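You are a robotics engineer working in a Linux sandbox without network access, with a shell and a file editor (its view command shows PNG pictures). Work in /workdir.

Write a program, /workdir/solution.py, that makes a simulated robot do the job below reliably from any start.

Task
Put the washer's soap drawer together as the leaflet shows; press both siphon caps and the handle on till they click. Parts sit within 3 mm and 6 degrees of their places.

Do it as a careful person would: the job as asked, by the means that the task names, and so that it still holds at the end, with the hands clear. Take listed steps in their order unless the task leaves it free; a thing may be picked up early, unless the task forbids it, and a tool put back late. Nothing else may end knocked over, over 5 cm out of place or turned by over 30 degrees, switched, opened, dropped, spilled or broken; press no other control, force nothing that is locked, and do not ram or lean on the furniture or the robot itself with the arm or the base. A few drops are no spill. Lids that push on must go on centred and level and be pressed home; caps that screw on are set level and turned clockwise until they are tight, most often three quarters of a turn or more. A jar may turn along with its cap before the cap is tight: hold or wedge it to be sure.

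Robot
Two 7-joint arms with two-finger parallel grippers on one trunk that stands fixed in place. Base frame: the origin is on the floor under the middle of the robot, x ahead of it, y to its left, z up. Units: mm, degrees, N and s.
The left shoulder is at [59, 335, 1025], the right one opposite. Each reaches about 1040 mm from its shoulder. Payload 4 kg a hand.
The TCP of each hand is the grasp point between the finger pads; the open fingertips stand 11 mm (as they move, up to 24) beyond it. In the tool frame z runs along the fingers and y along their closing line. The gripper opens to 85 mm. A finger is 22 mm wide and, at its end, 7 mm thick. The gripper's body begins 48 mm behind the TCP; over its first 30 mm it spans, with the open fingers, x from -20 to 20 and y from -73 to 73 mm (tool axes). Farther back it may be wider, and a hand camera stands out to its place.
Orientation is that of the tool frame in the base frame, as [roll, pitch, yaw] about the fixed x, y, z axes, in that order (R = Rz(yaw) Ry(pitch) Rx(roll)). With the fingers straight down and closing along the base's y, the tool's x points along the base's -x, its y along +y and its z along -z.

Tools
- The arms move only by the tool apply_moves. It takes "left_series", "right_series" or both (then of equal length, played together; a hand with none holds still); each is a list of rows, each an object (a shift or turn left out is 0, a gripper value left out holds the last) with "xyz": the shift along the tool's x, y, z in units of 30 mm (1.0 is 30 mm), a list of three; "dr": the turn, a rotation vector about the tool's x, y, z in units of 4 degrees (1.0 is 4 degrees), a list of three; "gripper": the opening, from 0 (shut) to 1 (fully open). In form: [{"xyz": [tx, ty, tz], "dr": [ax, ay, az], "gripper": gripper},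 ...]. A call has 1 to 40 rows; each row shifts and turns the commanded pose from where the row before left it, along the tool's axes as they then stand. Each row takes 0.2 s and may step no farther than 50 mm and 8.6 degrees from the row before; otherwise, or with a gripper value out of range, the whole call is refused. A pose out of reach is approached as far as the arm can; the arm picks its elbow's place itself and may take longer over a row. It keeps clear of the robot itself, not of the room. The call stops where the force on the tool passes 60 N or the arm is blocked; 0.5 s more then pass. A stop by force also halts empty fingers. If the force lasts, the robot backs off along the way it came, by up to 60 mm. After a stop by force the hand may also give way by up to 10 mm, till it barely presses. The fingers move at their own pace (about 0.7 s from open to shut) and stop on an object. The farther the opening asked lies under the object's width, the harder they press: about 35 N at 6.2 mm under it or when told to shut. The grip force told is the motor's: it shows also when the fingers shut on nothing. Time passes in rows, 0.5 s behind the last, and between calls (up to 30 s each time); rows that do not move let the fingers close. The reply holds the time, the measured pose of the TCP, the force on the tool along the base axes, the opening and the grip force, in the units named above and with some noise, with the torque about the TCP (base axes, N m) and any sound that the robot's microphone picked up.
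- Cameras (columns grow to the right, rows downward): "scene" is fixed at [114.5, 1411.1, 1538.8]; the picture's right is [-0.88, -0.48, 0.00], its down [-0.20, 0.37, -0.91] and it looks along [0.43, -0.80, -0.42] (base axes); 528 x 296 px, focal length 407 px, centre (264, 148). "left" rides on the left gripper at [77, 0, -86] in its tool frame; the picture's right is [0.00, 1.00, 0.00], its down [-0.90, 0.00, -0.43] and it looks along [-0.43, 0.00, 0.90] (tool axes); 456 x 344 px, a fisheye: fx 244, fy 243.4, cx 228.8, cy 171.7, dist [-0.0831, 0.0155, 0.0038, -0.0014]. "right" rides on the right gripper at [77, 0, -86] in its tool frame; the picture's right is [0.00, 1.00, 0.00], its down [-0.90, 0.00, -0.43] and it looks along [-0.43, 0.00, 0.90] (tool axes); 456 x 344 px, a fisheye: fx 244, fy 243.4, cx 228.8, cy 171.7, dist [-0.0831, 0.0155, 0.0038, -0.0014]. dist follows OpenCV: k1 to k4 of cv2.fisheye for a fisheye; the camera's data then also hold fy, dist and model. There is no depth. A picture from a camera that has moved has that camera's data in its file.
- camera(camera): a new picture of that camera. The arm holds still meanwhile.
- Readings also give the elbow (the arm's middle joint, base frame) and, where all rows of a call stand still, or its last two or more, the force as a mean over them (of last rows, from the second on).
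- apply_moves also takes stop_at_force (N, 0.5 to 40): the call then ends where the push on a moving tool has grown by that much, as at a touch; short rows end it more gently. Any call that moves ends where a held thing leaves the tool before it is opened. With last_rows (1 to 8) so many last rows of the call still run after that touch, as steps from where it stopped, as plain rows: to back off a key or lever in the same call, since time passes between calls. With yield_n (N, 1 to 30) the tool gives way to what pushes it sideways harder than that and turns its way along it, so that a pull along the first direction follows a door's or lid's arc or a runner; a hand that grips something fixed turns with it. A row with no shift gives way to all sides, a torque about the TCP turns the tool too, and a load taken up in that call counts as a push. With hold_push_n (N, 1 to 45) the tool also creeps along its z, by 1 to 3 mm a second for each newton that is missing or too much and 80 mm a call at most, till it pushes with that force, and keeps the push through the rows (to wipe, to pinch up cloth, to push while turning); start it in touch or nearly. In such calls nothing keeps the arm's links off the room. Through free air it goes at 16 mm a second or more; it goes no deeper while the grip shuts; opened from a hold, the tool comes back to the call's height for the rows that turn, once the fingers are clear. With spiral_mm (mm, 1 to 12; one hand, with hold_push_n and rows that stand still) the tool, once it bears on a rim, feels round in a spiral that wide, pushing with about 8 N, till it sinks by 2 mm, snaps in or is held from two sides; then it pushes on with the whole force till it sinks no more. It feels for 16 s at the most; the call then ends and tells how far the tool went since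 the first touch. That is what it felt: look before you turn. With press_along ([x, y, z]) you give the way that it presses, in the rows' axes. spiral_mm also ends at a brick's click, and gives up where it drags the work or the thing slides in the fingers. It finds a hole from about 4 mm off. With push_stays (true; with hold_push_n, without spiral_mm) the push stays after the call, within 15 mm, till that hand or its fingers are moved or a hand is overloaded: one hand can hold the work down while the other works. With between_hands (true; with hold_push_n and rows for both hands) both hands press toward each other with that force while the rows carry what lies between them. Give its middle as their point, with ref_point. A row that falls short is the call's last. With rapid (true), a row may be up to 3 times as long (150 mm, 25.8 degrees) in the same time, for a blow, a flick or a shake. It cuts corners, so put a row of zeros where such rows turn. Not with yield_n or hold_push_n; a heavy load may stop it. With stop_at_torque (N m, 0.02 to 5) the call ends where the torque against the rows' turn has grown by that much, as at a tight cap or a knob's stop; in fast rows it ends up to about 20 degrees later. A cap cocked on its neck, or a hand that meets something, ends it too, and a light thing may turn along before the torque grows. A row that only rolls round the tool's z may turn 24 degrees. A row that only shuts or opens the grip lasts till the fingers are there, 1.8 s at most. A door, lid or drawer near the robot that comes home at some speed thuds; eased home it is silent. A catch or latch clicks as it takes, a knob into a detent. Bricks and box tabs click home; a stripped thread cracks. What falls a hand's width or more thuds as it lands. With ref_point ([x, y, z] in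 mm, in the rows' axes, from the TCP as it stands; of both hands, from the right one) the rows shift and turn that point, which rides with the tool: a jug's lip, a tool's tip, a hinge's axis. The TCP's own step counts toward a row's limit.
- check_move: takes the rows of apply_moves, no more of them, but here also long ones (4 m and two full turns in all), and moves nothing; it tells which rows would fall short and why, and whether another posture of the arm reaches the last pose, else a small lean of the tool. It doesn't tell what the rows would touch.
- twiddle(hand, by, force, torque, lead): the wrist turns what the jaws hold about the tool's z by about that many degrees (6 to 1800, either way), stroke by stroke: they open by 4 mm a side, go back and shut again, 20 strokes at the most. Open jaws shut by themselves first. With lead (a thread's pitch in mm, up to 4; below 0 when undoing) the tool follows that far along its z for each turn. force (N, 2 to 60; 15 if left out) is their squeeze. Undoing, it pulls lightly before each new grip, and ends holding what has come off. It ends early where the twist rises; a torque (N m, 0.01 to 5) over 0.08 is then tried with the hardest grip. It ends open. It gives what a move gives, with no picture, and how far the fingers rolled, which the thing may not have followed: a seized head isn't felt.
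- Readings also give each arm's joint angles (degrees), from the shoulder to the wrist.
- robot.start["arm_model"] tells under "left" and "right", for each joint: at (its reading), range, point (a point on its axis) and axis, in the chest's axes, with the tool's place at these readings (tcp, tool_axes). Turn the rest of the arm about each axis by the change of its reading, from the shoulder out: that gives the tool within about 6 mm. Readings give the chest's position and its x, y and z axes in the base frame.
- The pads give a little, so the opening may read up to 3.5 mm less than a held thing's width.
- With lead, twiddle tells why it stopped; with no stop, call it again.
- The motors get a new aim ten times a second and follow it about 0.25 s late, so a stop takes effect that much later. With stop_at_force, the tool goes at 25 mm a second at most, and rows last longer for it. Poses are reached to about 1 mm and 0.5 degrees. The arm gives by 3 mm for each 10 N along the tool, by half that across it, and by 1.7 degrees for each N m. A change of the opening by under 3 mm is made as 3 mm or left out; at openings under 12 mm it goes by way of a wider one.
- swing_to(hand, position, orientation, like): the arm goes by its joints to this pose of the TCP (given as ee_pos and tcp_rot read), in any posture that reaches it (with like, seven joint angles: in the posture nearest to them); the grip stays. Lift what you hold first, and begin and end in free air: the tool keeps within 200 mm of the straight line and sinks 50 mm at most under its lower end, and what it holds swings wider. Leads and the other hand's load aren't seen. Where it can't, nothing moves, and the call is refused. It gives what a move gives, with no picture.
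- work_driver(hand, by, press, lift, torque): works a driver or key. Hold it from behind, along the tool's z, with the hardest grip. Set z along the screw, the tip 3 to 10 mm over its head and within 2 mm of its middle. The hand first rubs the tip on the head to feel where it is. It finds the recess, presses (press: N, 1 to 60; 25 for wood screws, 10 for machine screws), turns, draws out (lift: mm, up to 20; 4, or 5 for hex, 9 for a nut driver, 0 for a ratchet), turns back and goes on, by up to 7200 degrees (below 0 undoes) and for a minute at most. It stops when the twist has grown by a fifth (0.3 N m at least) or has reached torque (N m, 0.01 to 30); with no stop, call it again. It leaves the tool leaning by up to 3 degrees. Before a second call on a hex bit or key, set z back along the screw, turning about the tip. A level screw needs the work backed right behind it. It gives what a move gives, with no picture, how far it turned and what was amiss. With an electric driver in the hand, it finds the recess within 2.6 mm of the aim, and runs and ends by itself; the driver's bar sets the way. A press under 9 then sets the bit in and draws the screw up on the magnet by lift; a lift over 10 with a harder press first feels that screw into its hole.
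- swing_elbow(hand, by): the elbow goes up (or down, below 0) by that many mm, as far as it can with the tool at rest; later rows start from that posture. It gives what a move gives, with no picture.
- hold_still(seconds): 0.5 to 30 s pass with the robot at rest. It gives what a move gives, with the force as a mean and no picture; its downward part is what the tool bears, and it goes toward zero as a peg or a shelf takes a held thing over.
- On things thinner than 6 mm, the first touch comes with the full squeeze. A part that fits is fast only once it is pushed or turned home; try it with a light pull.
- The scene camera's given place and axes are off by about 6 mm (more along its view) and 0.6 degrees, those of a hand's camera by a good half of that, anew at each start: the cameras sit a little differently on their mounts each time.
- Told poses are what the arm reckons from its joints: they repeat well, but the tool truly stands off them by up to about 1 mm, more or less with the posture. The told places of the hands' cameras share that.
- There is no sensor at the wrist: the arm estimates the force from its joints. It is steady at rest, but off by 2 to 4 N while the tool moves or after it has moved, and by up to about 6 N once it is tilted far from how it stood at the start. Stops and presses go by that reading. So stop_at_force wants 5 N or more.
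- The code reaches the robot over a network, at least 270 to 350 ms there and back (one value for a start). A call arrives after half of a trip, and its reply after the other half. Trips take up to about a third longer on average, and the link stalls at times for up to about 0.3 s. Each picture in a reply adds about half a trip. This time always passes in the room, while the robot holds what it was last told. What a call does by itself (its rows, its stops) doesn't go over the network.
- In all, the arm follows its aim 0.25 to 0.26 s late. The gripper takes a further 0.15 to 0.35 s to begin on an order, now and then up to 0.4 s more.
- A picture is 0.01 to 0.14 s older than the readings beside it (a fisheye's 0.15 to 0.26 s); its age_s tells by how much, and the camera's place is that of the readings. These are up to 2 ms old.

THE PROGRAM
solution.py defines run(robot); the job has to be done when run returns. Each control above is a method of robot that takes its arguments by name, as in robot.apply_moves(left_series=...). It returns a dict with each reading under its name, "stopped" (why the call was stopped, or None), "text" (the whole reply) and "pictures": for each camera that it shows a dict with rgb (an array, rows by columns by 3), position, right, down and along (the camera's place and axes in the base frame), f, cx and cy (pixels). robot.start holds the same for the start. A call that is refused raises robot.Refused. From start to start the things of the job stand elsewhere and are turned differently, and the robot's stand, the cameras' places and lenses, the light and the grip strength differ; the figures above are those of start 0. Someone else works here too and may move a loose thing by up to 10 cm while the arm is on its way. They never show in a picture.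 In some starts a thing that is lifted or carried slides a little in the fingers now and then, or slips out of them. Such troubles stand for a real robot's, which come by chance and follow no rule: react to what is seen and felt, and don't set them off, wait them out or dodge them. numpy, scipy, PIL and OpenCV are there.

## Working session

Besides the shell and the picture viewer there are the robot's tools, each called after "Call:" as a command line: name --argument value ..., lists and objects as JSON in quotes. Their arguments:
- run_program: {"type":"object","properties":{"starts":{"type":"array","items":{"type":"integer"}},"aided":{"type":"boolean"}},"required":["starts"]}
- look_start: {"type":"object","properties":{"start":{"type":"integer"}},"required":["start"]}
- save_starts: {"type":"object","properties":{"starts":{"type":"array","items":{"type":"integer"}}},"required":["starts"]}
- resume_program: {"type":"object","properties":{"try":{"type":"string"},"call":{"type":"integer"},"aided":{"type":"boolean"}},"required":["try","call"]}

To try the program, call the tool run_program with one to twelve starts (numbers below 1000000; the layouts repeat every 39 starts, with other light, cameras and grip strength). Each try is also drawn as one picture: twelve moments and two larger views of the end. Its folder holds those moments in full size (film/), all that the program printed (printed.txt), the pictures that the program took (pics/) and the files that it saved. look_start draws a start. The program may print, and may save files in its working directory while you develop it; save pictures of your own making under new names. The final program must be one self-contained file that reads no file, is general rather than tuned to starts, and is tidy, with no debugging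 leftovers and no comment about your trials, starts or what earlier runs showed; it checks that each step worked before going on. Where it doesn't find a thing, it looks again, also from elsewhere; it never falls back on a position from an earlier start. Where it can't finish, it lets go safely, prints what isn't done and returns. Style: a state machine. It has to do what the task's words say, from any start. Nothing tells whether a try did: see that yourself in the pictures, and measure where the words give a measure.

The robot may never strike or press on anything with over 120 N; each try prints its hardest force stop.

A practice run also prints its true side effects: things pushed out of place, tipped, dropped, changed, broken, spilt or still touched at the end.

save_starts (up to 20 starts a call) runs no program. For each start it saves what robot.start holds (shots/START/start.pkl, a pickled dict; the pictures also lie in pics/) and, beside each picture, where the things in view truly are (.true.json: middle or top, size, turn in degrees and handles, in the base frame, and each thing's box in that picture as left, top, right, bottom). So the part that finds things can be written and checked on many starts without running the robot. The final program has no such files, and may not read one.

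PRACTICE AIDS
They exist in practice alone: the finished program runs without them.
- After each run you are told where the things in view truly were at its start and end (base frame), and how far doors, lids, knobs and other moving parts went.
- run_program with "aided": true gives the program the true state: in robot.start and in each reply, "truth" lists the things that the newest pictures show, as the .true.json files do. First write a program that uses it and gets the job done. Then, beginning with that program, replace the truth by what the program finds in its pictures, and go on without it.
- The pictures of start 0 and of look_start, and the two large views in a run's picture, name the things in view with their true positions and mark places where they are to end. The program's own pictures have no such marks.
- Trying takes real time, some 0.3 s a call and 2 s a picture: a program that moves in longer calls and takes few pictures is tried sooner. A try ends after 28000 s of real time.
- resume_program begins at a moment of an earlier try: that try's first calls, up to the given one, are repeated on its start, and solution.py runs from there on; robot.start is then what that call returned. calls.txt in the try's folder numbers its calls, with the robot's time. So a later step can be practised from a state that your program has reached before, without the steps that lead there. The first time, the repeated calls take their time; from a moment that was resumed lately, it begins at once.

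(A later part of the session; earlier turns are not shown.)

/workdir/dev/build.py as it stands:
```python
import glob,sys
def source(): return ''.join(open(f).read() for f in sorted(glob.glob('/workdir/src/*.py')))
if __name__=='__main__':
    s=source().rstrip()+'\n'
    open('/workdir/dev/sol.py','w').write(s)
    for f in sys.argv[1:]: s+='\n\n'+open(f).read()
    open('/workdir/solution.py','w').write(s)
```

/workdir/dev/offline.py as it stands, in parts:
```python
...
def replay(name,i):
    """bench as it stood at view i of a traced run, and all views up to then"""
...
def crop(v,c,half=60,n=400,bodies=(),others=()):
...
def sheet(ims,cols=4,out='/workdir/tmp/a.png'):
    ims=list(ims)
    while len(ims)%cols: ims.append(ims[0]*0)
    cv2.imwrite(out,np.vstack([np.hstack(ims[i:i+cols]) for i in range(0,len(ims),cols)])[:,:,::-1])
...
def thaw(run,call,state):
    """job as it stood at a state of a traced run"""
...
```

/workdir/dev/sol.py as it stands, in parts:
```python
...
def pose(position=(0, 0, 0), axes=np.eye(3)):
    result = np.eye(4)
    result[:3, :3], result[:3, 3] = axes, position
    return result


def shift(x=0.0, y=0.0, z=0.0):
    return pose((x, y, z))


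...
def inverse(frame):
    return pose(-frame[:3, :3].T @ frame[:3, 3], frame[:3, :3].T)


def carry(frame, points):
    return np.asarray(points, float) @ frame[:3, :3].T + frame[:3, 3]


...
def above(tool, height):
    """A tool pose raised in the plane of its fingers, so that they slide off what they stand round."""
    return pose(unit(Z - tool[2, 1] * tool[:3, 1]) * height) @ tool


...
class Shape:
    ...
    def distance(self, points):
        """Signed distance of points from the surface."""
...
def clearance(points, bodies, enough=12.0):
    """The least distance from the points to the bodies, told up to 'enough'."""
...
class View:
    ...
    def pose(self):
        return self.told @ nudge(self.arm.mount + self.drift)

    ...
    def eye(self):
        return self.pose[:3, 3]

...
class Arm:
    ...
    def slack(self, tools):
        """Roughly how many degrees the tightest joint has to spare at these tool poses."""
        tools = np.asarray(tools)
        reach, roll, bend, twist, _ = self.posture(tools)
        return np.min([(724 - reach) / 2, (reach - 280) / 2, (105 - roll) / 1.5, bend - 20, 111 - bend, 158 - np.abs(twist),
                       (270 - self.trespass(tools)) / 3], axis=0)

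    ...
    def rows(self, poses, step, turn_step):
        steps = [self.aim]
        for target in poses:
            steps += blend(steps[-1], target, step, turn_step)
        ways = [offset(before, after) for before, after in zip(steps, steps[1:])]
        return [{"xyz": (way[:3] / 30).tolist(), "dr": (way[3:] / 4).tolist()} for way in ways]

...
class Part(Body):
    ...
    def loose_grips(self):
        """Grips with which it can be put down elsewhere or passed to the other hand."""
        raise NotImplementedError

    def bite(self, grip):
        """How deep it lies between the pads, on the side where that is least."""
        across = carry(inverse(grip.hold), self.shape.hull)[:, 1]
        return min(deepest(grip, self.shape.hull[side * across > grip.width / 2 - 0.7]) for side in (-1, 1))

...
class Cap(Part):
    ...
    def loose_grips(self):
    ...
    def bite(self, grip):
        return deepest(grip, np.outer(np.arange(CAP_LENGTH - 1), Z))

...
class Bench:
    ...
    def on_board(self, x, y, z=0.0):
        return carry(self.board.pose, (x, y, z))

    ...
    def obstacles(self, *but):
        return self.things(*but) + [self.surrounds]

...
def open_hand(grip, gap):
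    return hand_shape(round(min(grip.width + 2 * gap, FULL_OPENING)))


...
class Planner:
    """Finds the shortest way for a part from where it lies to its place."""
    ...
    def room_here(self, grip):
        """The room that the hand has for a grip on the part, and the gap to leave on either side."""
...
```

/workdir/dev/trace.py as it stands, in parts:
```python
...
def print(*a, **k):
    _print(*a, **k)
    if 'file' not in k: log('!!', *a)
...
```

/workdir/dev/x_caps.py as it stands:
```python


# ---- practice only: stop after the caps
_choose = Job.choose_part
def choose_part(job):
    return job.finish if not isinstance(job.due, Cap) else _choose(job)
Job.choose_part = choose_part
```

View /workdir/runs/049_start30/film.png

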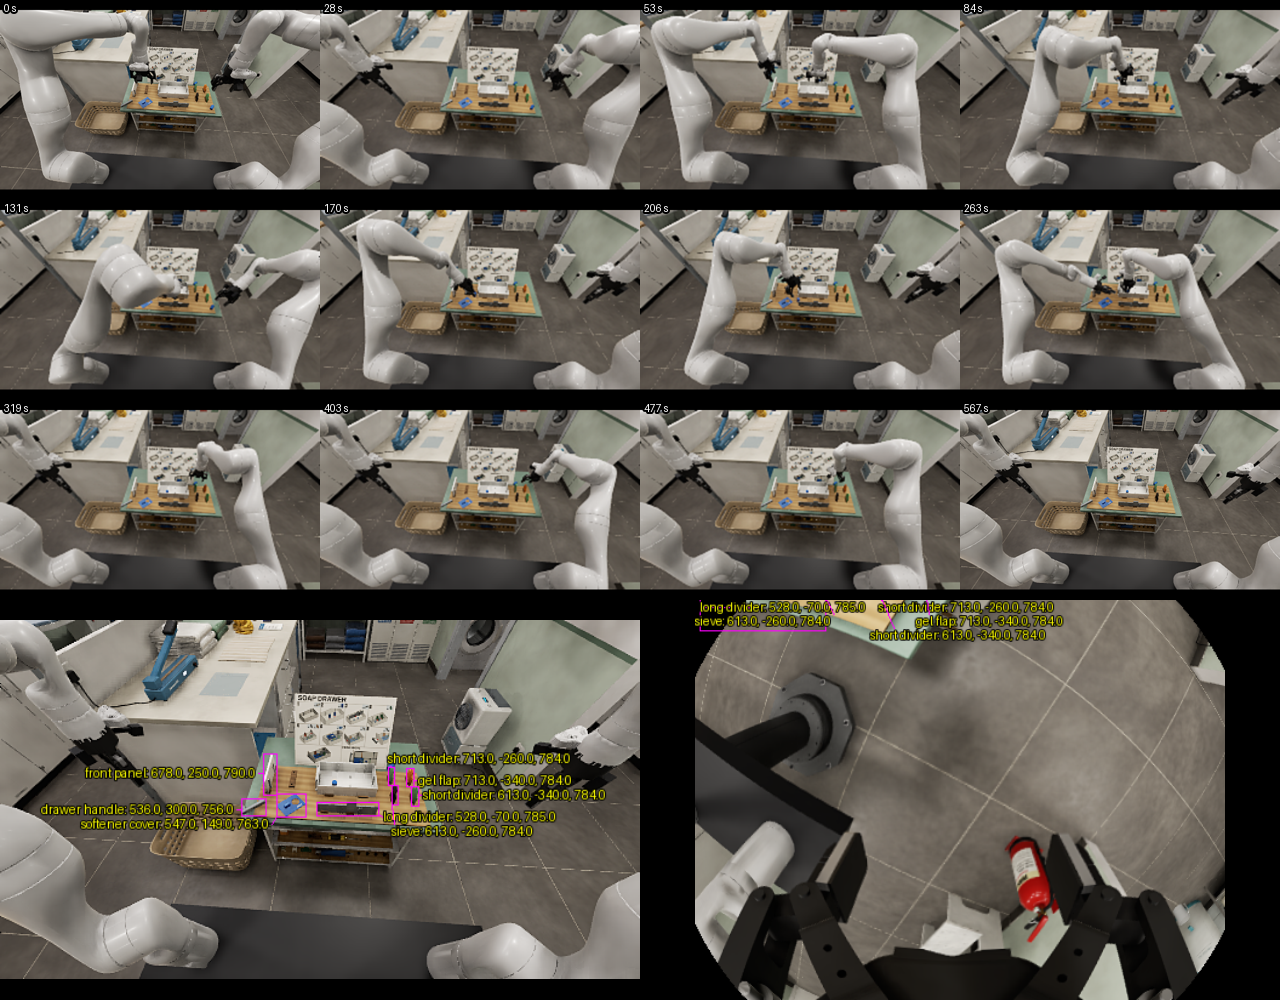

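View /workdir/runs/049_start37/film.png

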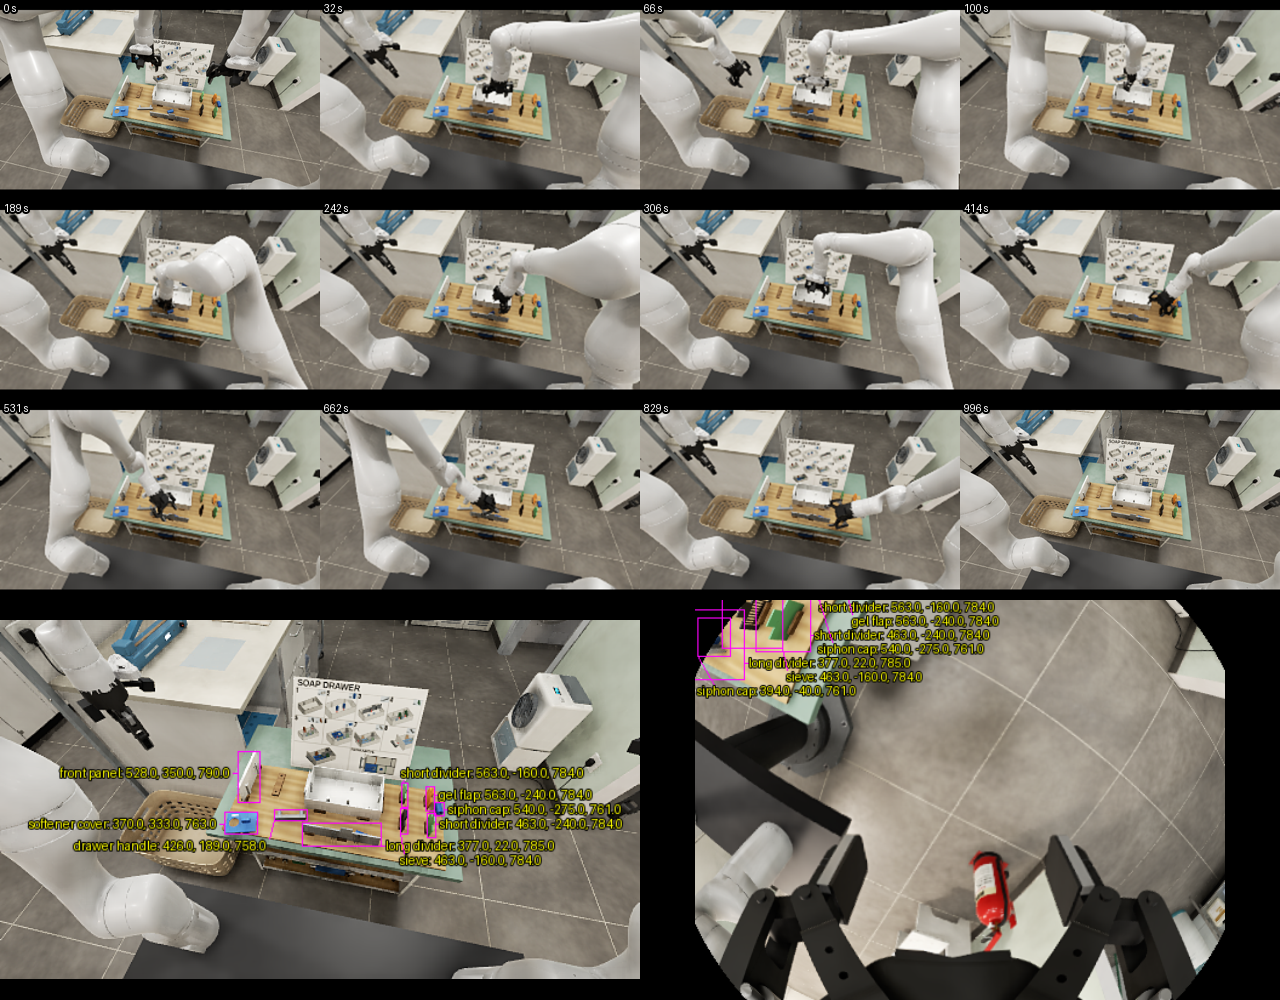

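```bash
cd /workdir; ls runs/049_start30 runs/049_start37; ls runs/049_start30/pics | grep png | tr '\n' ' '; echo; ls runs/049_start37/pics | grep png | tr '\n' ' '; cat dev/offline.py
```

```text
runs/049_start30:
calls.txt
film
film.png
pics
printed.txt
solution.py

runs/049_start37:
calls.txt
film
film.png
pics
printed.txt
solution.py
000_left.png 000_right.png 000_scene.png 001_left.png 002_right.png 008_right.png 012_right.png 018_right.png 022_right.png 026_right.png 030_left.png 034_left.png 041_left.png 045_left.png 049_left.png 053_right.png 057_right.png 066_left.png 089_left.png 092_left.png 100_right.png 110_left.png 111_right.png 128_left.png 129_right.png 135_right.png 139_right.png 143_right.png 146_right.png 150_right.png 153_right.png 157_right.png 160_right.png 164_right.png 167_right.png 171_right.png 175_right.png 180_right.png 183_right.png 188_right.png 192_right.png 195_right.png 198_right.png 202_right.png 206_right.png 211_right.png 214_right.png 217_right.png 220_right.png 
000_left.png 000_right.png 000_scene.png 001_left.png 002_right.png 006_right.png 010_right.png 017_right.png 021_right.png 026_right.png 030_left.png 034_left.png 042_left.png 046_left.png 051_left.png 056_left.png 062_right.png 080_right.png 084_right.png 089_right.png 092_right.png 096_right.png 115_right.png 119_right.png 123_right.png 126_right.png 129_right.png 147_right.png 151_right.png 155_right.png 159_right.png 162_right.png 166_right.png 172_left.png 175_left.png 179_left.png 182_left.png 185_left.png 206_right.png 212_left.png 217_left.png 223_right.png 226_right.png 231_right.png 236_left.png 251_left.png 254_left.png 258_left.png 261_left.png 264_left.png 268_left.png 273_right.png 278_left.png 284_right.png 287_right.png 290_right.png 294_right.png 297_right.png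 300_right.png 303_right.png 310_left.png 313_left.png 316_left.png 320_left.png 323_left.png 326_left.png 330_left.png 338_right.png 341_right.png import build,pickle,glob,json,time,sys,os
exec(build.source())
def truth(s):
    T={}
    for c in ['scene','left','right']:
        for t in json.load(open(f'/workdir/shots/{s}/pics/000_{c}.true.json'))['things']: T[(t['name'],tuple(t['centre']))]=t
    return list(T.values())
class Fake:
    def __init__(s,start): s.start=start
def load(d):
    recs=pickle.load(open(d+'/views.pkl','rb'))
    b=Bench(Fake(recs[0]['readings'])); V=[]
    for r in recs:
        b.readings.update(r['readings']); arm=b.arms[r['arm']=='right']
        V.append(b.view({'pictures':{r['arm']:r['pic']}},arm))
    return b,V
def draw(views,bodies,out,cols=3,s=1.4,imgs=None,others=()):
    ims=[]
    for i,v in enumerate(views):
        a=cv2.resize((v.rgb if imgs is None else imgs[i]).astype(np.uint8),None,fx=s,fy=s,interpolation=cv2.INTER_CUBIC)
        for b in bodies:
            p,_=v.edges(b,list(bodies)+list(others))
            for u in v.project(carry(b.pose,p)): cv2.circle(a,tuple(int(x*16) for x in (u+.5)*s-.5),8,(255,0,255),-1,shift=4)
        ims.append(a)
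    while len(ims)%cols: ims.append(ims[0]*0)
    cv2.imwrite(out,np.vstack([np.hstack(ims[i:i+cols]) for i in range(0,len(ims),cols)])[:,:,::-1])
DIRS={int(d.split('start')[1]):d for d in sorted(glob.glob('/workdir/runs/00[67]_*')) if len(pickle.load(open(d+'/views.pkl','rb')))>5}
np.set_printoptions(suppress=True,linewidth=200)
def ready(s):
    k=pickle.load(open('/workdir/dev/kit.pkl','rb'))[s]; b,V=load(DIRS[s])
    b.shell.pose,b.leaflet.pose=k['shell'],k['leaflet']; b.lay_out(b.shell.pose@inverse(SHELL_STANDS))
    for a,m,w in zip(b.arms,k['mounts'],k['white']): a.mount,a.white=m,w
    for v,d in zip(V,k['drift']): v.drift=d
    for p in b.parts:
        if p.rack is not None: p.pose=b.board.pose@p.rack
    return b,V[2:]
def replay(name,i):
    """bench as it stood at view i of a traced run, and all views up to then"""
    d=glob.glob(f'/workdir/runs/*{name}')[0]; recs=pickle.load(open(d+'/views.pkl','rb'))
    b=Bench(Fake(recs[0]['readings'])); V=[]
    for r in recs[:i+1]:
        b.readings.update(r['readings']); arm=b.arms[r['arm']=='right']
        V.append(b.view({'pictures':{r['arm']:r['pic']}},arm))
    k=recs[i]['snap']; b.lay_out(k['board']); b.shell.pose,b.leaflet.pose=k['shell'],k['leaflet']
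    for p,(q,f) in zip(b.parts,k['parts']): p.pose,p.fitted=q,f
    for a,m,w,l in zip(b.arms,k['mounts'],k['white'],k['loads']):
        a.mount,a.white,a.aim=m,w,a.tool
        if l: a.load,a.hold=b.parts[l[0]],l[1]
    return b,V
def crop(v,c,half=60,n=400,bodies=(),others=()):
    f=frame_of(c,c-v.eye,-Z+0.01*X); g=np.linspace(-half,half,n)
    P=carry(f,np.stack(np.meshgrid(g,g,[0.]),-1)[:,:,0])
    im=np.ascontiguousarray(sample(v.rgb,v.project(P),cv2.INTER_CUBIC).clip(0,255).astype(np.uint8))
    e=carry(inverse(f),v.eye)
    for b in bodies:
        p,_=v.edges(b,list(bodies)+list(others)); q=carry(inverse(f)@b.pose,p); q=e+(q-e)*(-e[2]/(q[:,2:]-e[2]))
        for u in (q[:,:2]+half)/(2*half)*(n-1): cv2.circle(im,tuple(int(x*16) for x in u),14,(255,0,255),-1,cv2.LINE_AA,shift=4)
    return im
def sheet(ims,cols=4,out='/workdir/tmp/a.png'):
    ims=list(ims)
    while len(ims)%cols: ims.append(ims[0]*0)
    cv2.imwrite(out,np.vstack([np.hstack(ims[i:i+cols]) for i in range(0,len(ims),cols)])[:,:,::-1])
import io,re
def thaw(run,call,state):
    """job as it stood at a state of a traced run"""
    d=glob.glob(f'/workdir/runs/*{run}')[0]
    S=[s for s in pickle.load(open(d+'/states.pkl','rb')) if s[0]==call and s[1]==state][-1]
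    N=int(re.findall(rf'== {state} .*views=(\d+) call={call}\n',open(d+'/log.txt').read())[-1])
    recs=pickle.load(open(d+'/views.pkl','rb')); job=Job(Fake(recs[N-1]['readings'])); b=job.bench
    objs=[job,b,*b.arms,b.board,b.table,b.racks,b.shell,b.leaflet,b.surrounds,*b.parts]
    class U(pickle.Unpickler):
        def persistent_load(self,t): return objs[t[1]] if t[0]=='obj' else globals()[t[1]](*t[2]) if t[0]=='nt' else None
    for o,x in zip(objs,U(io.BytesIO(S[2])).load()): vars(o).update(x)
    for a in b.arms:
        b.readings[a.name+'_ee_pos']=a.aim[:3,3]; b.readings[a.name+'_tcp_rot']=Rotation.from_matrix(a.aim[:3,:3]).as_euler('xyz',degrees=True)
    return job
```

```bash
cd /workdir/dev; python3 build.py trace.py x_caps.py; cat t_rand.py; cat t_sh2.py; ls
```

```text
from t_syn import *
kind,n,seed=sys.argv[1],int(sys.argv[2]),int(sys.argv[3]); R=np.random.default_rng(seed)
for i in range(n):
    s=int(R.choice([1,4,7,9,12,13,18,20,22,23,24,25]))
    b=bench_for(s); k=dict(gap=1,cap=1,long=2,plate=3,flap=6,cover=7,panel=8,handle=9,inshell=5)[kind]; p=b.parts[k]
    for q in b.parts[:k]: q.pose=q.place
    g=b.ground(p)
    while True:
        x,y=(R.uniform(-85,-30),R.uniform(-130,100)) if kind=='gap' else (R.uniform(70,110),R.uniform(-100,60)) if kind=='inshell' else (R.uniform(-60,130),R.uniform(-300,-150)) if kind in ('flap','plate') else (R.uniform(-130,130),R.uniform(-330,330))
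        yaw=R.uniform(0,360) if kind!='inshell' else R.choice([0,180]); rest=p.rests[R.integers(len(p.rests))] if kind not in('gap','cap') else p.rests[0]
        if kind=='cover' and R.random()<.6: rest=turn(Y,180+R.choice([-25,18]))
        P=g.settle(p.shape,[pose(b.on_board(x,y))@turn(Z,yaw)@rest@pose(-p.shape.middle)])[0]
        h=carry(P,p.shape.hull)
        if h[:,2].min()<(755 if kind=='inshell' else 751) and clearance(h[h[:,2]>754.5] if kind=='inshell' else h,b.things(p,b.board,b.table))>0.2: break
    p.pose=P
    print(s,int(x),int(y),int(yaw),show(b,p),flush=True)
from offline import *
for run in ['046_start130','045_start86','045_start91','042_start41','042_start45','042_start47','042_start49','042_start51','043_start48']:
    L=open(glob.glob(f'/workdir/runs/*{run}')[0]+'/log.txt').read()
    for m in re.finditer(r'== shove \[(.*)\].*call=(\d+)\n',L):
        job=thaw(run,int(m[2]),'shove'); b,p=job.bench,job.part; rel=lambda P: carry(inverse(b.board.pose)@P,p.shape.middle)[:2].round()
        t0=time.time(); pl=Planner(b,p).shove()
        print(run,m[2],m[1],rel(p.pose),'axis',p.pose[:2,2].round(2),'old',rel(job.plan.place),'new',pl and rel(pl.place),round(time.time()-t0),flush=True)
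base.py
build.py
cal.pkl
cal4.pkl
dims.py
dl
drop.py
e.py
e1.py
e2.py
e3.py
ed.py
f1.py
fitlib.py
fk.py
kit.pkl
lg
mounts.pkl
offline.py
ortho.py
pv.pkl
resume.py
sheet.py
sl
sol.py
t1.py
t_bite.py
t_board.py
t_cache.py
t_cal.py
t_caps.py
t_cases.py
t_col.py
t_conf.py
t_cover.py
t_crop.py
t_d1.py
t_drop.py
t_find.py
t_g.py
t_handle.py
t_lay.py
t_merit.py
t_pads.py
t_pads2.py
t_pads3.py
t_pads4.py
t_pads5.py
t_pads6.py
t_pads7.py
t_plan.py
t_post.py
t_rand.py
t_route.py
t_s.py
t_sh.py
t_sh2.py
t_sh3.py
t_shell.py
t_shove.py
t_sieve.py
t_syn.py
t_why.py
t_why2.py
trace.py
vis.py
x_caps.py
x_collect.py
x_drag.py
x_drop.py
x_h1.py
x_h2.py
x_jit.py
x_miss.py
x_prof.py
x_stop.py
x_t.py
x_under.py
```

Call:
run_program --starts '[30,37]' --aided true

```text
start 30: the program ran to its end; ended at 533 s after 191 calls; force stops 0; side effects: none; picture: runs/050_start30/film.png
truly, at the start (base frame, mm): long divider middle [528.0, -70.0, 785.0], turned -90.0 degrees; short divider middle [713.0, -260.0, 784.0], turned -90.0 degrees; gel flap middle [713.0, -340.0, 784.0], turned -90.0 degrees; sieve middle [613.0, -260.0, 784.0], turned -90.0 degrees; short divider middle [613.0, -340.0, 784.0], turned -90.0 degrees; softener cover middle [547.0, 149.0, 763.0], turned -47.0 degrees; front panel middle [678.0, 250.0, 790.0], turned 180.0 degrees; siphon cap middle [799.0, -277.0, 751.0], turned 50.0 degrees; siphon cap middle [532.0, -368.0, 761.0], turned 57.0 degrees; drawer handle middle [536.0, 300.0, 756.0], turned -57.0 degrees; soap drawer job board middle [628.0, -50.0, 752.0], turned -90.0 degrees; soap drawer shell middle [683.0, -66.0, 778.0], turned -90.0 degrees; soap drawer leaflet middle [884.0, -46.0, 873.0], turned -90.0 degrees
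truly, at the end (base frame, mm): long divider middle [528.0, -70.0, 785.0], turned -90.0 degrees; short divider middle [713.0, -260.0, 784.0], turned -90.0 degrees; gel flap middle [713.0, -340.0, 784.0], turned -90.0 degrees; sieve middle [613.0, -260.0, 784.0], turned -90.0 degrees; short divider middle [613.0, -340.0, 784.0], turned -90.0 degrees; softener cover middle [547.0, 149.0, 763.0], turned -47.0 degrees; front panel middle [678.0, 250.0, 790.0], turned 180.0 degrees; siphon cap middle [799.0, -277.0, 751.0], turned 50.0 degrees; siphon cap middle [650.0, -19.0, 775.0], turned 179.0 degrees; drawer handle middle [536.0, 300.0, 756.0], turned -57.0 degrees
choose_grip: there is no way to take the siphon cap
choose_grip: there is no way to take the siphon cap
choose_grip: there is no way to take the siphon cap
choose_grip: there is no way to take the siphon cap
choose_grip: there is no way to take the siphon cap
choose_grip: there is no way to take the siphon cap
choose_grip: there is no way to take the siphon cap
choose_grip: there is no way to take the siphon cap
choose_grip: there is no way to take the siphon cap
choose_grip: there is no way to take the siphon cap
Not done: siphon cap, long divider, short divider, short divider, sieve, gel flap, softener cover, front panel, handle

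start 37: the program ran to its end; ended at 799 s after 306 calls; force stops 0; side effects: none; picture: runs/050_start37/film.png
truly, at the start (base frame, mm): long divider middle [378.0, 30.0, 785.0], turned -90.0 degrees; short divider middle [563.0, -160.0, 784.0], turned -90.0 degrees; gel flap middle [563.0, -240.0, 784.0], turned -90.0 degrees; sieve middle [463.0, -160.0, 784.0], turned -90.0 degrees; short divider middle [463.0, -240.0, 784.0], turned -90.0 degrees; softener cover middle [370.0, 333.0, 763.0], turned 104.0 degrees; front panel middle [528.0, 350.0, 790.0], turned 180.0 degrees; siphon cap middle [540.0, -273.0, 761.0], turned -155.0 degrees; siphon cap middle [425.0, 27.0, 761.0], turned 64.0 degrees; drawer handle middle [426.0, 189.0, 758.0], turned -78.0 degrees; soap drawer shell middle [533.0, 34.0, 778.0], turned -90.0 degrees; soap drawer job board middle [478.0, 50.0, 752.0], turned -90.0 degrees; soap drawer leaflet middle [738.0, 38.0, 873.0], turned -89.0 degrees
truly, at the end (base frame, mm): long divider middle [378.0, 30.0, 785.0], turned -90.0 degrees; short divider middle [563.0, -160.0, 784.0], turned -90.0 degrees; gel flap middle [563.0, -240.0, 784.0], turned -90.0 degrees; sieve middle [463.0, -160.0, 784.0], turned -90.0 degrees; short divider middle [463.0, -240.0, 784.0], turned -90.0 degrees; softener cover middle [370.0, 333.0, 763.0], turned 104.0 degrees; front panel middle [528.0, 350.0, 790.0], turned 180.0 degrees; siphon cap middle [499.0, 15.0, 775.0], turned 46.0 degrees; siphon cap middle [499.0, 80.0, 775.0], turned -83.0 degrees; drawer handle middle [426.0, 189.0, 758.0], turned -78.0 degrees
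Not done: long divider, short divider, short divider, sieve, gel flap, softener cover, front panel, handle
```

```bash
cd /workdir/dev; ./lg 050_start37 "== find" 170 | grep -v "bore\|^== find\|^== reach" | head -70; echo; ./lg 050_start30 "== check" 170 | head -20; cat t_syn.py; cat t_why2.py
```

```text
== survey [] t=0 cpu=1 views=2 call=2
  spot front panel True [50, 300.1, 40] [-0, 0, -1] [0.93] [0, -0, 0.3] [2, 3, 4, 5]
  spot long divider True [-100.3, -19.6, 34.9] [-0, -0.01, -1] [0.86] [-0.1, 0.3, 0.1] [2, 3, 4, 5]
  spot short divider True [85.1, -210.4, 34] [-0, 0, -1] [0.89] [0.2, -0.5, 0.2] [2, 3, 4, 5]
  spot short divider True [-15.1, -290, 34.1] [-0, 0, -1] [0.87] [0.1, -0.1, 0.3] [2, 3, 4, 5]
  spot gel flap True [84.8, -289.5, 33.8] [-0, -0, -1] [0.92] [-0, 0.4, -0] [2, 3, 4, 5]
  spot sieve True [-14.9, -210.2, 34.5] [-0, 0, -1] [0.95] [0.3, -0.3, 0.7] [2, 3, 4, 5]
  spot softener cover True [-107.9, 284.3, 13] [0.02, -0.01, -1] [0.91, 0.91, 0.92, 0.77, 0.77, 0.78] [0.1, 1.2, 0.3] [2, 3, 4, 5]
  spot handle True [-51.5, 139.4, 7.8] [-0, -1, -0.02] [0, 0, 0.78, 0.78, 0.78, 0.57, 0.57, 0.56] [0.6, 0.3, 0.1] [2, 3, 4, 5]
  spot siphon cap True [-52.6, -23.2, 11] [0, 1, 0.01] [0.9, 0.9, 0.8, 0.79, 0.49, 0.49] [0.5, -0.3, 0.2] [2, 3, 4, 5]
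  spot siphon cap True [62.3, -323, 11.1] [0, 1, -0.01] [0.9, 0.9, 0.77, 0.78, 0.77, 0.9] [0.5, -0.1, 0.3] [2, 3, 4, 5]
  spot siphon cap True [-52.9, -23.2, 10.9] [0, 1, 0] [0.88] [0.2, -0.3, 0.1] [12, 13]
  plan right shift w 0 tilts [0, 0] slack [27, 25] room [4.6, 8] to [-68, -26, 11]
== shove [siphon cap] t=153 cpu=54 views=14 call=48
   call r 8 s12 F [1, 0, -1] open 0.0 33.3  
  spot siphon cap False [-57.5, -41.8, 11.3]  [0] [13.6, -4, 0.5] [14, 15]
== look_round [siphon cap] t=199 cpu=56 views=16 call=65
  spot siphon cap True [-71.3, -37.4, 11.3] [-0, 1, -0] [0, 0.84, 0.85, 0.84, 0.75, 0.8, 0.77] [-0.2, 0.5, 0.5] [14, 15, 16, 17]
  plan left shift w 0 tilts [15, 15] slack [30, 33] room [2.9, 8] to [-74, -56, 11]
== shove [siphon cap] t=226 cpu=74 views=19 call=75
   call l 12 s12 F [-2, 0, 1] open 0.0 30.6  
  spot siphon cap False [-62.6, -70.6, 11.1]  [0.12] [7.5, -4.7, 0.3] [19, 20]
== look_round [siphon cap] t=285 cpu=76 views=21 call=95
  spot siphon cap True [-69.8, -65.9, 10.9] [0, 1, 0.01] [0.17, 0.93, 0.93, 0.94, 0.93, 0.85, 0.85] [0.3, -0, 0.1] [19, 20, 21, 22]
  plan left shift w 38.0 tilts [10, 10] slack [29, 22] room [2.9, 8] to [-0, 259, 11]
  reach [0.9] [0.1, -0.1, -0, -0, 0, 0] [0.2, -0, 0.2]
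   call l 7 s11 F [-0, 0, -0] open 37.4 40.6  
  spot siphon cap True [-16.4, 248.7, 10.8] [0, 1, 0] [0.86] [-0.3, -0.4, 0] [25, 26]
  plan left shift w 22.0 tilts [12, 12] slack [25, 32] room [6.9, 8] to [-18, 159, 11]
  reach [0.76] [0.2, -0.2, 1.8, -0.3, -0.2, -0] [1.2, 0.4, 0.1]
   call l 7 s11 F [-0, -1, -0] open 20.6 40.8  
  spot siphon cap True [-8.5, 174.5, 11.1] [-0, 1, 0.01] [0.87] [0.6, 0.4, 0.3] [28, 29]
  plan left shift w 22.0 tilts [30, 60] slack [27, 5] room [2.7, 8] to [-8, 175, -0]
  reach [0.93] [-0, 0, 0.7, -0.8, 0.3, -0] [0.2, -0.2, 0]
   call l 7 s11 F [-0, -1, -1] open 21.7 40.6  
  spot siphon cap True [-8.7, 173.9, 18.9] [-0, -0.01, -1] [0.91] [0.4, -0.2, 0.1] [31, 32]
  plan left final w 22.0 tilts [10, 10] slack [23, 26] room [8, 6.8] to [21, 30, 6]
  reach [0.9] [-0, 0.1, 0.1, -0.1, 0.2, -0] [0.2, -0.2, 0.2]
   call l 7 s11 F [-0, -1, -1] open 21.7 40.9  
== aim [siphon cap] t=521 cpu=121 views=34 call=188
  gauge siphon cap 0.87 moved [-0.1, -1.1, 0.7, 0.3, -1, -0] to place [0.3, -0.9, 38.6, 0.2, -0.8, -0.1] shell [-0, 0, -0, -0, -0, -0] [-0.1, -0.5, 1.3] [34, 35]
== fit [siphon cap] t=536 cpu=124 views=36 call=195
   call l 3  F [-1, -1, 1] open 21.7 40.7 [0.2, -0.2, 30.9, -0.3, -0, 0.1] 
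   call l 12 s12 F [-1, -0, 1] open 21.7 40.7 [0.6, -0.4, 16.6, -0.3, -0, 0.1] 
   call l 8 s14 F [-2, -0, 6] open 21.7 40.7 [0.8, -0.1, 2.3, -0.3, -0, 0.2] 
== press [siphon cap] t=546 cpu=124 views=36 call=198
   call l 3  F [-2, 0, 10] open 21.7 40.8 [0.8, -0.2, 2.2, -0.4, -0.1, 0.2] 
   call l 3  F [-2, 0, 15] open 21.7 40.8 [0.9, -0.1, 2.1, -0.7, -0.1, 0.2] 
   call l 3  F [-4, 0, 20] open 21.7 40.6 [0, -0.6, 1, -0.7, -0.1, 0.2] heard: snap
== check [siphon cap] t=560 cpu=124 views=36 call=206
  gauge siphon cap 0.86 moved [-0.4, -0.1, 0.5, 0.3, 0.5, 0] to place [-0.4, -0.2, 0.5, 0.3, 0.5, 0] shell [-0, -0, 0, -0, 0, -0] [0, -1, 0.7] [36, 37]
  spot siphon cap True [61.9, -323.3, 11] [0, 1, 0.01] [0.83] [0, -0.5, 0.2] [38, 39]
  plan right shift w 38.0 tilts [10, 10] slack [21, 18] room [8, 8] to [-39, -250, 11]
  reach [0.82] [-0.2, -0.1, 0.3, 0.3, -0.1, -0] [0.3, -0.2, 0.4]
   call r 7 s11 F [1, 0, -1] open 38.1 41.0  
  spot siphon cap True [-58.4, -254.1, 10.9] [0, 1, -0.01] [0.92] [-0.2, 0.8, 0.1] [41, 42]
  plan left shift w 22.0 tilts [44, 45] slack [21, 21] room [8, 8] to [-58, -250, 0]
  reach [0.91] [-0.2, 0.1, -0, 0, -0.2, 0] [-0.2, 0.5, -0]
   call l 7 s11 F [0, -0, -0] open 22.0 40.1  
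  spot siphon cap True [-58.3, -249.5, 19] [0, 0, -1] [0.89] [-0.2, 0.3, 0.1] [44, 45]
  plan right final w 22.0 tilts [10, 10] slack [25, 30] room [8, 6.8] to [21, -36, 6]
  reach [0.88] [0.1, -0.1, 0.1, -0, -0.1, -0] [-0.3, 0.3, 0.2]
   call r 7 s11 F [2, 0, -2] open 21.7 41.0  
== aim [siphon cap] t=744 cpu=139 views=47 call=280
  gauge siphon cap 0.81 moved [0.2, -0.2, 0.1, -0.3, -0.6, 0] to place [-0.3, -0.8, 37.1, -0.3, -0.5, 0.2] shell [0, 0, -0, 0, -0, 0] [-0.5, 0.4, 0.7] [47, 48]
== fit [siphon cap] t=756 cpu=141 views=49 call=286
   call r 3  F [2, -1, -0] open 21.7 40.8 [-0, -0.4, 30.2, -0.4, 0, 0.2] 
   call r 12 s12 F [2, -1, -2] open 21.7 40.9 [0.4, -0.2, 14.9, -0.3, -0.1, 0.1] 
   call r 8 s14 F [-0, -1, 6] open 21.7 41.0 [0.3, 0.4, 2.3, -0.1, -0.2, 0.1] 
== press [siphon cap] t=766 cpu=141 views=49 call=289

== check [siphon cap] t=273 cpu=44 views=20 call=109
  gauge siphon cap 0.83 moved [-0.1, -1, -1.6, 0.3, -0.2, 0] to place [-0.1, -1, -1.6, 0.3, -0.2, -0] shell [-0, -0, 0, -0, -0, 0] [-0.2, -1.3, -1.3] [20, 21]
== find [siphon cap] t=273 cpu=46 views=22 call=111
  spot siphon cap True [171, -226.9, 2.8] [-0, 1, -0] [0.88] [0.4, 0.3, 1.8] [22, 23]
  bore 22 0.0
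  bore 23 1.0
!! choose_grip: there is no way to take the siphon cap
== find [siphon cap] t=297 cpu=51 views=24 call=119
  spot siphon cap True [170.9, -226.8, 2.8] [-0, 1, -0] [0.91] [0.3, 0.5, 1.8] [24, 25]
  bore 24 0.0
  bore 25 1.0
!! choose_grip: there is no way to take the siphon cap
== find [siphon cap] t=320 cpu=56 views=26 call=125
  spot siphon cap True [171.2, -227, 2.9] [-0, 1, -0] [0.95] [0.6, 0.2, 1.9] [26, 27]
  bore 26 0.0
  bore 27 0.03
  bore 26 0.0
  bore 27 0.03
  bore 28 0.31
  bore 29 0.0
"""synthetic planner test on true layouts"""
from offline import *
def bench_for(s):
    T=truth(s); b=Bench(Fake(pickle.load(open(f'/workdir/shots/{s}/start.pkl','rb'))))
    c=[t for t in T if 'board' in t['name']][0]['centre']; b.lay_out(shift(c[0],c[1],750)); b.shell.pose=b.board.pose@SHELL_STANDS
    ly=([t['centre'][1] for t in T if 'leaflet' in t['name']]+[c[1]])[0]; b.leaflet.pose=b.board.pose@shift(y=ly-c[1])@LEAFLET_STANDS
    caps=[t for t in T if 'cap' in t['name']]
    for p in b.parts:
        if p.rack is not None: p.pose=b.board.pose@p.rack
        t=caps.pop(0) if isinstance(p,Cap) else [t for t in T if p.name in t['name']][0]
        p.t=t
        if isinstance(p,Cap): p.pose=pose(t['centre'])@turn(Z,t['yaw']+90)@turn(X,-90)@pose(-p.shape.middle)
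        if isinstance(p,Cover): p.pose=pose(t['centre'])@turn(Z,t['yaw'])@pose(-p.shape.middle)
        if isinstance(p,Handle): p.pose=pose(t['centre'])@turn(Z,t['yaw'])@turn(X,-90)@pose(-p.shape.middle)
    return b
def show(b,p,n=4):
    out=[]
    for k in range(n):
        t0=time.time(); pl=Planner(b,p).best()
        if pl is None: out.append(f'NO PLAN {time.time()-t0:.0f}s'); break
        t=p.pose@pl.grip.hold; u=pl.place@pl.grip.hold
        out.append(f"{pl.arm.name[0]} w{pl.grip.width:.0f} t{angle(t[:3,2],-Z):.0f}/{angle(u[:3,2],-Z):.0f} s{pl.arm.slack([t,u]).min():.0f} r{finger_room(b,p,p.pose,pl.grip,pl.gap):.0f} {time.time()-t0:.0f}s"+(f" pass t{angle((pl.place@pl.onward.grip.hold)[:3,2],-Z):.0f}" if pl.onward else ''))
        p.pose=pl.place
        if pl.final or p.topples() or pl.onward: break
    return ' > '.join(out)
if __name__=='__main__':
  for s in [int(a) for a in sys.argv[1:]]:
    b=bench_for(s); out=[]
    for p in b.parts:
        if isinstance(p,Cap): out.append(f"[{carry(inverse(b.board.pose),p.middle).round()[:2]} {p.t['yaw']}]")
        r=show(b,p)
        if isinstance(p,(Cap,Handle)) or 'NO' in r or '>' in r or 'pass' in r: out.append(p.name[-5:]+': '+r)
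        p.pose=p.place
    print(s,' | '.join(out),flush=True)
from t_cases import *
for i in map(int,sys.argv[1:]):
    b,p=case(i); b.unrest=3; P=Planner(b,p); G=p.loose_grips()
    print('case',i,p.name,'board',b.board.pose[:2,3].round(),'mid',carry(inverse(b.shell.pose),p.middle).round(),'axes',(inverse(b.shell.pose)@p.pose)[:3,:3].T.round(2).tolist())
    E=np.min([ease(a,p.pose@np.array([g.hold for g in G])) for a in b.arms],0)
    rows=[]
    for g,e in zip(G,E):
        t=p.pose@g.hold
        if not np.isfinite(e): continue
        pts=carry(t,open_hand(g,2.5).hull); bodies=b.obstacles(); c=[clearance(pts,[q],8)+(q is p) for q in bodies]; q=bodies[int(np.argmin(c))]
        w=open_hand(g,2.5).hull[q.shape.distance(carry(inverse(q.pose),pts)).argmin()]
        rows.append((round(float(min(c)),1),round(float(P.room_here(g)[0]),1),g.width,g.hold[:3,3].round().tolist(),int(angle(t[:3,2],-Z)),round(float(e)),getattr(q,'name',[n for n,v in vars(b).items() if v is q]),w.round().tolist()))
    for r in sorted(rows,key=lambda r:-r[0])[:8:2]: print('  ',r)
```

Call:
save_starts --starts '[29,30,31,32,33,34,35,36,37,38]'

```text
shots/29: start.pkl, pics/000_scene.true.json, pics/000_right.true.json, pics/000_left.true.json
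shots/30: start.pkl, pics/000_scene.true.json, pics/000_right.true.json, pics/000_left.true.json
shots/31: start.pkl, pics/000_scene.true.json, pics/000_right.true.json, pics/000_left.true.json
shots/32: start.pkl, pics/000_scene.true.json, pics/000_right.true.json, pics/000_left.true.json
shots/33: start.pkl, pics/000_scene.true.json, pics/000_right.true.json, pics/000_left.true.json
shots/34: start.pkl, pics/000_scene.true.json, pics/000_right.true.json, pics/000_left.true.json
shots/35: start.pkl, pics/000_scene.true.json, pics/000_right.true.json, pics/000_left.true.json
shots/36: start.pkl, pics/000_scene.true.json, pics/000_right.true.json, pics/000_left.true.json
shots/37: start.pkl, pics/000_scene.true.json, pics/000_right.true.json, pics/000_left.true.json
shots/38: start.pkl, pics/000_scene.true.json, pics/000_right.true.json, pics/000_left.true.json
```

```bash
cd /workdir/dev; export OMP_NUM_THREADS=1 OPENBLAS_NUM_THREADS=1; cat > t_why3.py <<'E'
from offline import *
def why(b,p,n=14):
    P=Planner(b,p); G=P.loose_grips(); rows=[]
    print(p.name,'mid',carry(inverse(b.board.pose),p.middle).round(),'axis',p.pose[:3,2].round(2),'leaflet y',round(carry(inverse(b.board.pose),b.leaflet.pose[:3,3])[1]))
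    H=p.pose@np.array([g.hold for g in G])
    for a in b.arms:
        S=np.min([a.slack(st@H) for st in (np.eye(4),shift(z=60))],0)
        for g,s,t in zip(G,S,H):
            if s<-12: continue
            hull=open_hand(g,2.5).hull; pts=np.vstack([carry(above(t,h),hull) for h in (0,20,40)]); bodies=b.obstacles(p,b.board,b.table); c=[clearance(pts,[q],8) for q in bodies]; q=bodies[int(np.argmin(c))]
            k=q.shape.distance(carry(inverse(q.pose),pts)).argmin()
            rows.append((round(float(min(c)),1),round(float(P.room_here(g)[0]),1),a.name[0],round(float(s)),g.width,round(float(p.bite(g)),1),g.hold[:3,3].round().tolist(),t[:3,2].round(2).tolist(),getattr(q,'name',[n for n,v in vars(b).items() if v is q]),hull[k%len(hull)].round().tolist(),k//len(hull)))
    for r in sorted(rows,key=lambda r:-r[0])[:n]: print('  ',*r)
if __name__=='__main__':
    for run,call in zip(sys.argv[1::2],sys.argv[2::2]):
        job=thaw(run,int(call),'choose_grip'); why(job.bench,job.part)
E
grep "== choose_grip" ../runs/050_start30/log.txt | sed -n 3,4p; grep "== choose_grip" ../runs/050_start37/log.txt | head -3
python3 t_why3.py 050_start30 119 050_start37 48
python3 - <<'E'
from offline import *
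b,V=replay('050_start30',25); p=b.parts[1]
b2,V2=replay('050_start37',15); p2=b2.parts[0]
sheet([crop(V[22],p.middle,130,480),crop(V[23],p.middle,130,480),crop(V[4],p.middle,130,480),crop(V2[12],V2[12].eye*0+b2.on_board(-53,-23,11),110,480),crop(V2[13],b2.on_board(-53,-23,11),110,480),crop(V2[14],b2.on_board(-53,-23,11),110,480)],3)
E
```

```text
== choose_grip [siphon cap] t=297 cpu=48 views=24 call=119
== choose_grip [siphon cap] t=320 cpu=53 views=26 call=125
== choose_grip [siphon cap] t=153 cpu=45 views=14 call=48
== choose_grip [siphon cap] t=226 cpu=66 views=19 call=75
== choose_grip [siphon cap] t=317 cpu=86 views=24 call=106
siphon cap mid [ 171. -227.    3.] axis [ 0.77 -0.64  0.  ] leaflet y -4
   -0.8 -0.8 r 5 22.0 2.5 [9.0, -19.0, 37.0] [0.26, 0.31, -0.91] ['leaflet'] [8.0, 26.0, 17.0] 0
   -0.8 -0.8 r 24 22.0 2.5 [9.0, -19.0, 37.0] [0.26, 0.31, -0.91] ['leaflet'] [-8.0, -26.0, 17.0] 0
   -0.9 -0.9 r 6 38.0 6.2 [3.0, -16.0, 19.0] [0.11, 0.13, -0.98] short divider [14.0, 54.0, -31.0] 0
   -1.2 -1.2 r 24 38.0 4.5 [6.0, -17.0, 19.0] [0.22, 0.26, -0.94] short divider [-8.0, -57.0, -31.0] 0
   -1.2 -1.2 r 24 38.0 4.5 [6.0, -17.0, 19.0] [0.22, 0.26, -0.94] short divider [8.0, 57.0, -31.0] 0
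   -1.6 -1.6 r 4 22.0 2.0 [10.0, -21.0, 31.0] [0.45, 0.14, -0.88] gel flap [12.0, -67.0, -79.0] 0
   -1.6 -1.6 r 4 22.0 2.0 [10.0, -21.0, 31.0] [0.45, 0.14, -0.88] gel flap [-12.0, 67.0, -79.0] 0
   -1.8 -1.8 r 22 38.0 2.9 [10.0, -17.0, 19.0] [0.32, 0.38, -0.87] short divider [0.0, -57.0, -31.0] 0
   -1.8 -1.8 r 22 38.0 2.9 [10.0, -17.0, 19.0] [0.32, 0.38, -0.87] short divider [0.0, 57.0, -31.0] 0
   -2.0 0.0 l 1 22.0 1.7 [9.0, -20.0, -8.0] [0.73, -0.23, -0.64] short divider [-17.0, 12.0, -44.0] 1
   -2.6 0.0 l -5 22.0 2.4 [4.0, -19.0, -11.0] [0.64, -0.34, -0.69] ['leaflet'] [-9.0, 21.0, 24.0] 0
   -2.6 0.0 l 5 22.0 2.4 [4.0, -19.0, -11.0] [0.64, -0.34, -0.69] ['leaflet'] [9.0, -21.0, 24.0] 0
   -2.6 0.0 l 5 22.0 1.8 [8.0, -19.0, -6.0] [0.77, -0.31, -0.56] ['leaflet'] [-9.0, -21.0, 24.0] 0
   -2.6 0.0 r 7 22.0 2.4 [4.0, -19.0, -11.0] [0.64, -0.34, -0.69] ['leaflet'] [-9.0, 21.0, 24.0] 0
siphon cap mid [-53. -23.  11.] axis [ 0.52 -0.86 -0.  ] leaflet y -4
   -0.1 -0.1 l 18 38.0 6.2 [3.0, -16.0, 19.0] [0.15, 0.09, -0.98] long divider [-14.0, -54.0, -23.0] 0
   -0.1 -0.1 l 18 38.0 6.2 [3.0, -16.0, 19.0] [0.15, 0.09, -0.98] long divider [14.0, 54.0, -23.0] 0
   -0.1 -0.1 r 7 38.0 6.2 [3.0, -16.0, 19.0] [0.15, 0.09, -0.98] long divider [-14.0, -54.0, -23.0] 0
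   -0.1 -0.1 r 7 38.0 6.2 [3.0, -16.0, 19.0] [0.15, 0.09, -0.98] long divider [14.0, 54.0, -23.0] 0
   -1.1 -1.1 l 40 22.0 3.8 [4.0, -20.0, 37.0] [0.04, 0.33, -0.94] ['shell'] [19.0, -28.0, -24.0] 0
   -1.1 -1.1 r -1 22.0 3.8 [4.0, -20.0, 37.0] [0.04, 0.33, -0.94] ['shell'] [-19.0, 28.0, -24.0] 0
   -1.1 -1.1 r -1 22.0 3.8 [4.0, -20.0, 37.0] [0.04, 0.33, -0.94] ['shell'] [19.0, -28.0, -24.0] 0
   -1.4 -1.4 l -2 22.0 4.0 [-4.0, -20.0, -4.0] [0.1, -0.52, -0.85] long divider [11.0, -36.0, -18.0] 0
   -1.4 -1.4 l -2 22.0 4.0 [-4.0, -20.0, -4.0] [0.1, -0.52, -0.85] long divider [-11.0, 36.0, -18.0] 0
   -1.4 -1.4 r 20 22.0 4.0 [-4.0, -20.0, -4.0] [0.1, -0.52, -0.85] long divider [11.0, -36.0, -18.0] 0
   -1.4 -1.4 r 20 22.0 4.0 [-4.0, -20.0, -4.0] [0.1, -0.52, -0.85] long divider [-11.0, 36.0, -18.0] 0
   -1.6 -1.6 l -2 22.0 4.3 [-4.0, -20.0, 13.0] [-0.31, 0.12, -0.94] ['shell'] [-6.0, 36.0, -18.0] 0
   -1.6 -1.6 l 36 22.0 4.3 [-4.0, -20.0, 13.0] [-0.31, 0.12, -0.94] ['shell'] [6.0, -36.0, -18.0] 0
   -1.6 -1.6 l 42 22.0 4.3 [4.0, -20.0, 26.0] [0.04, 0.33, -0.94] long divider [-8.0, 50.0, -28.0] 0
```

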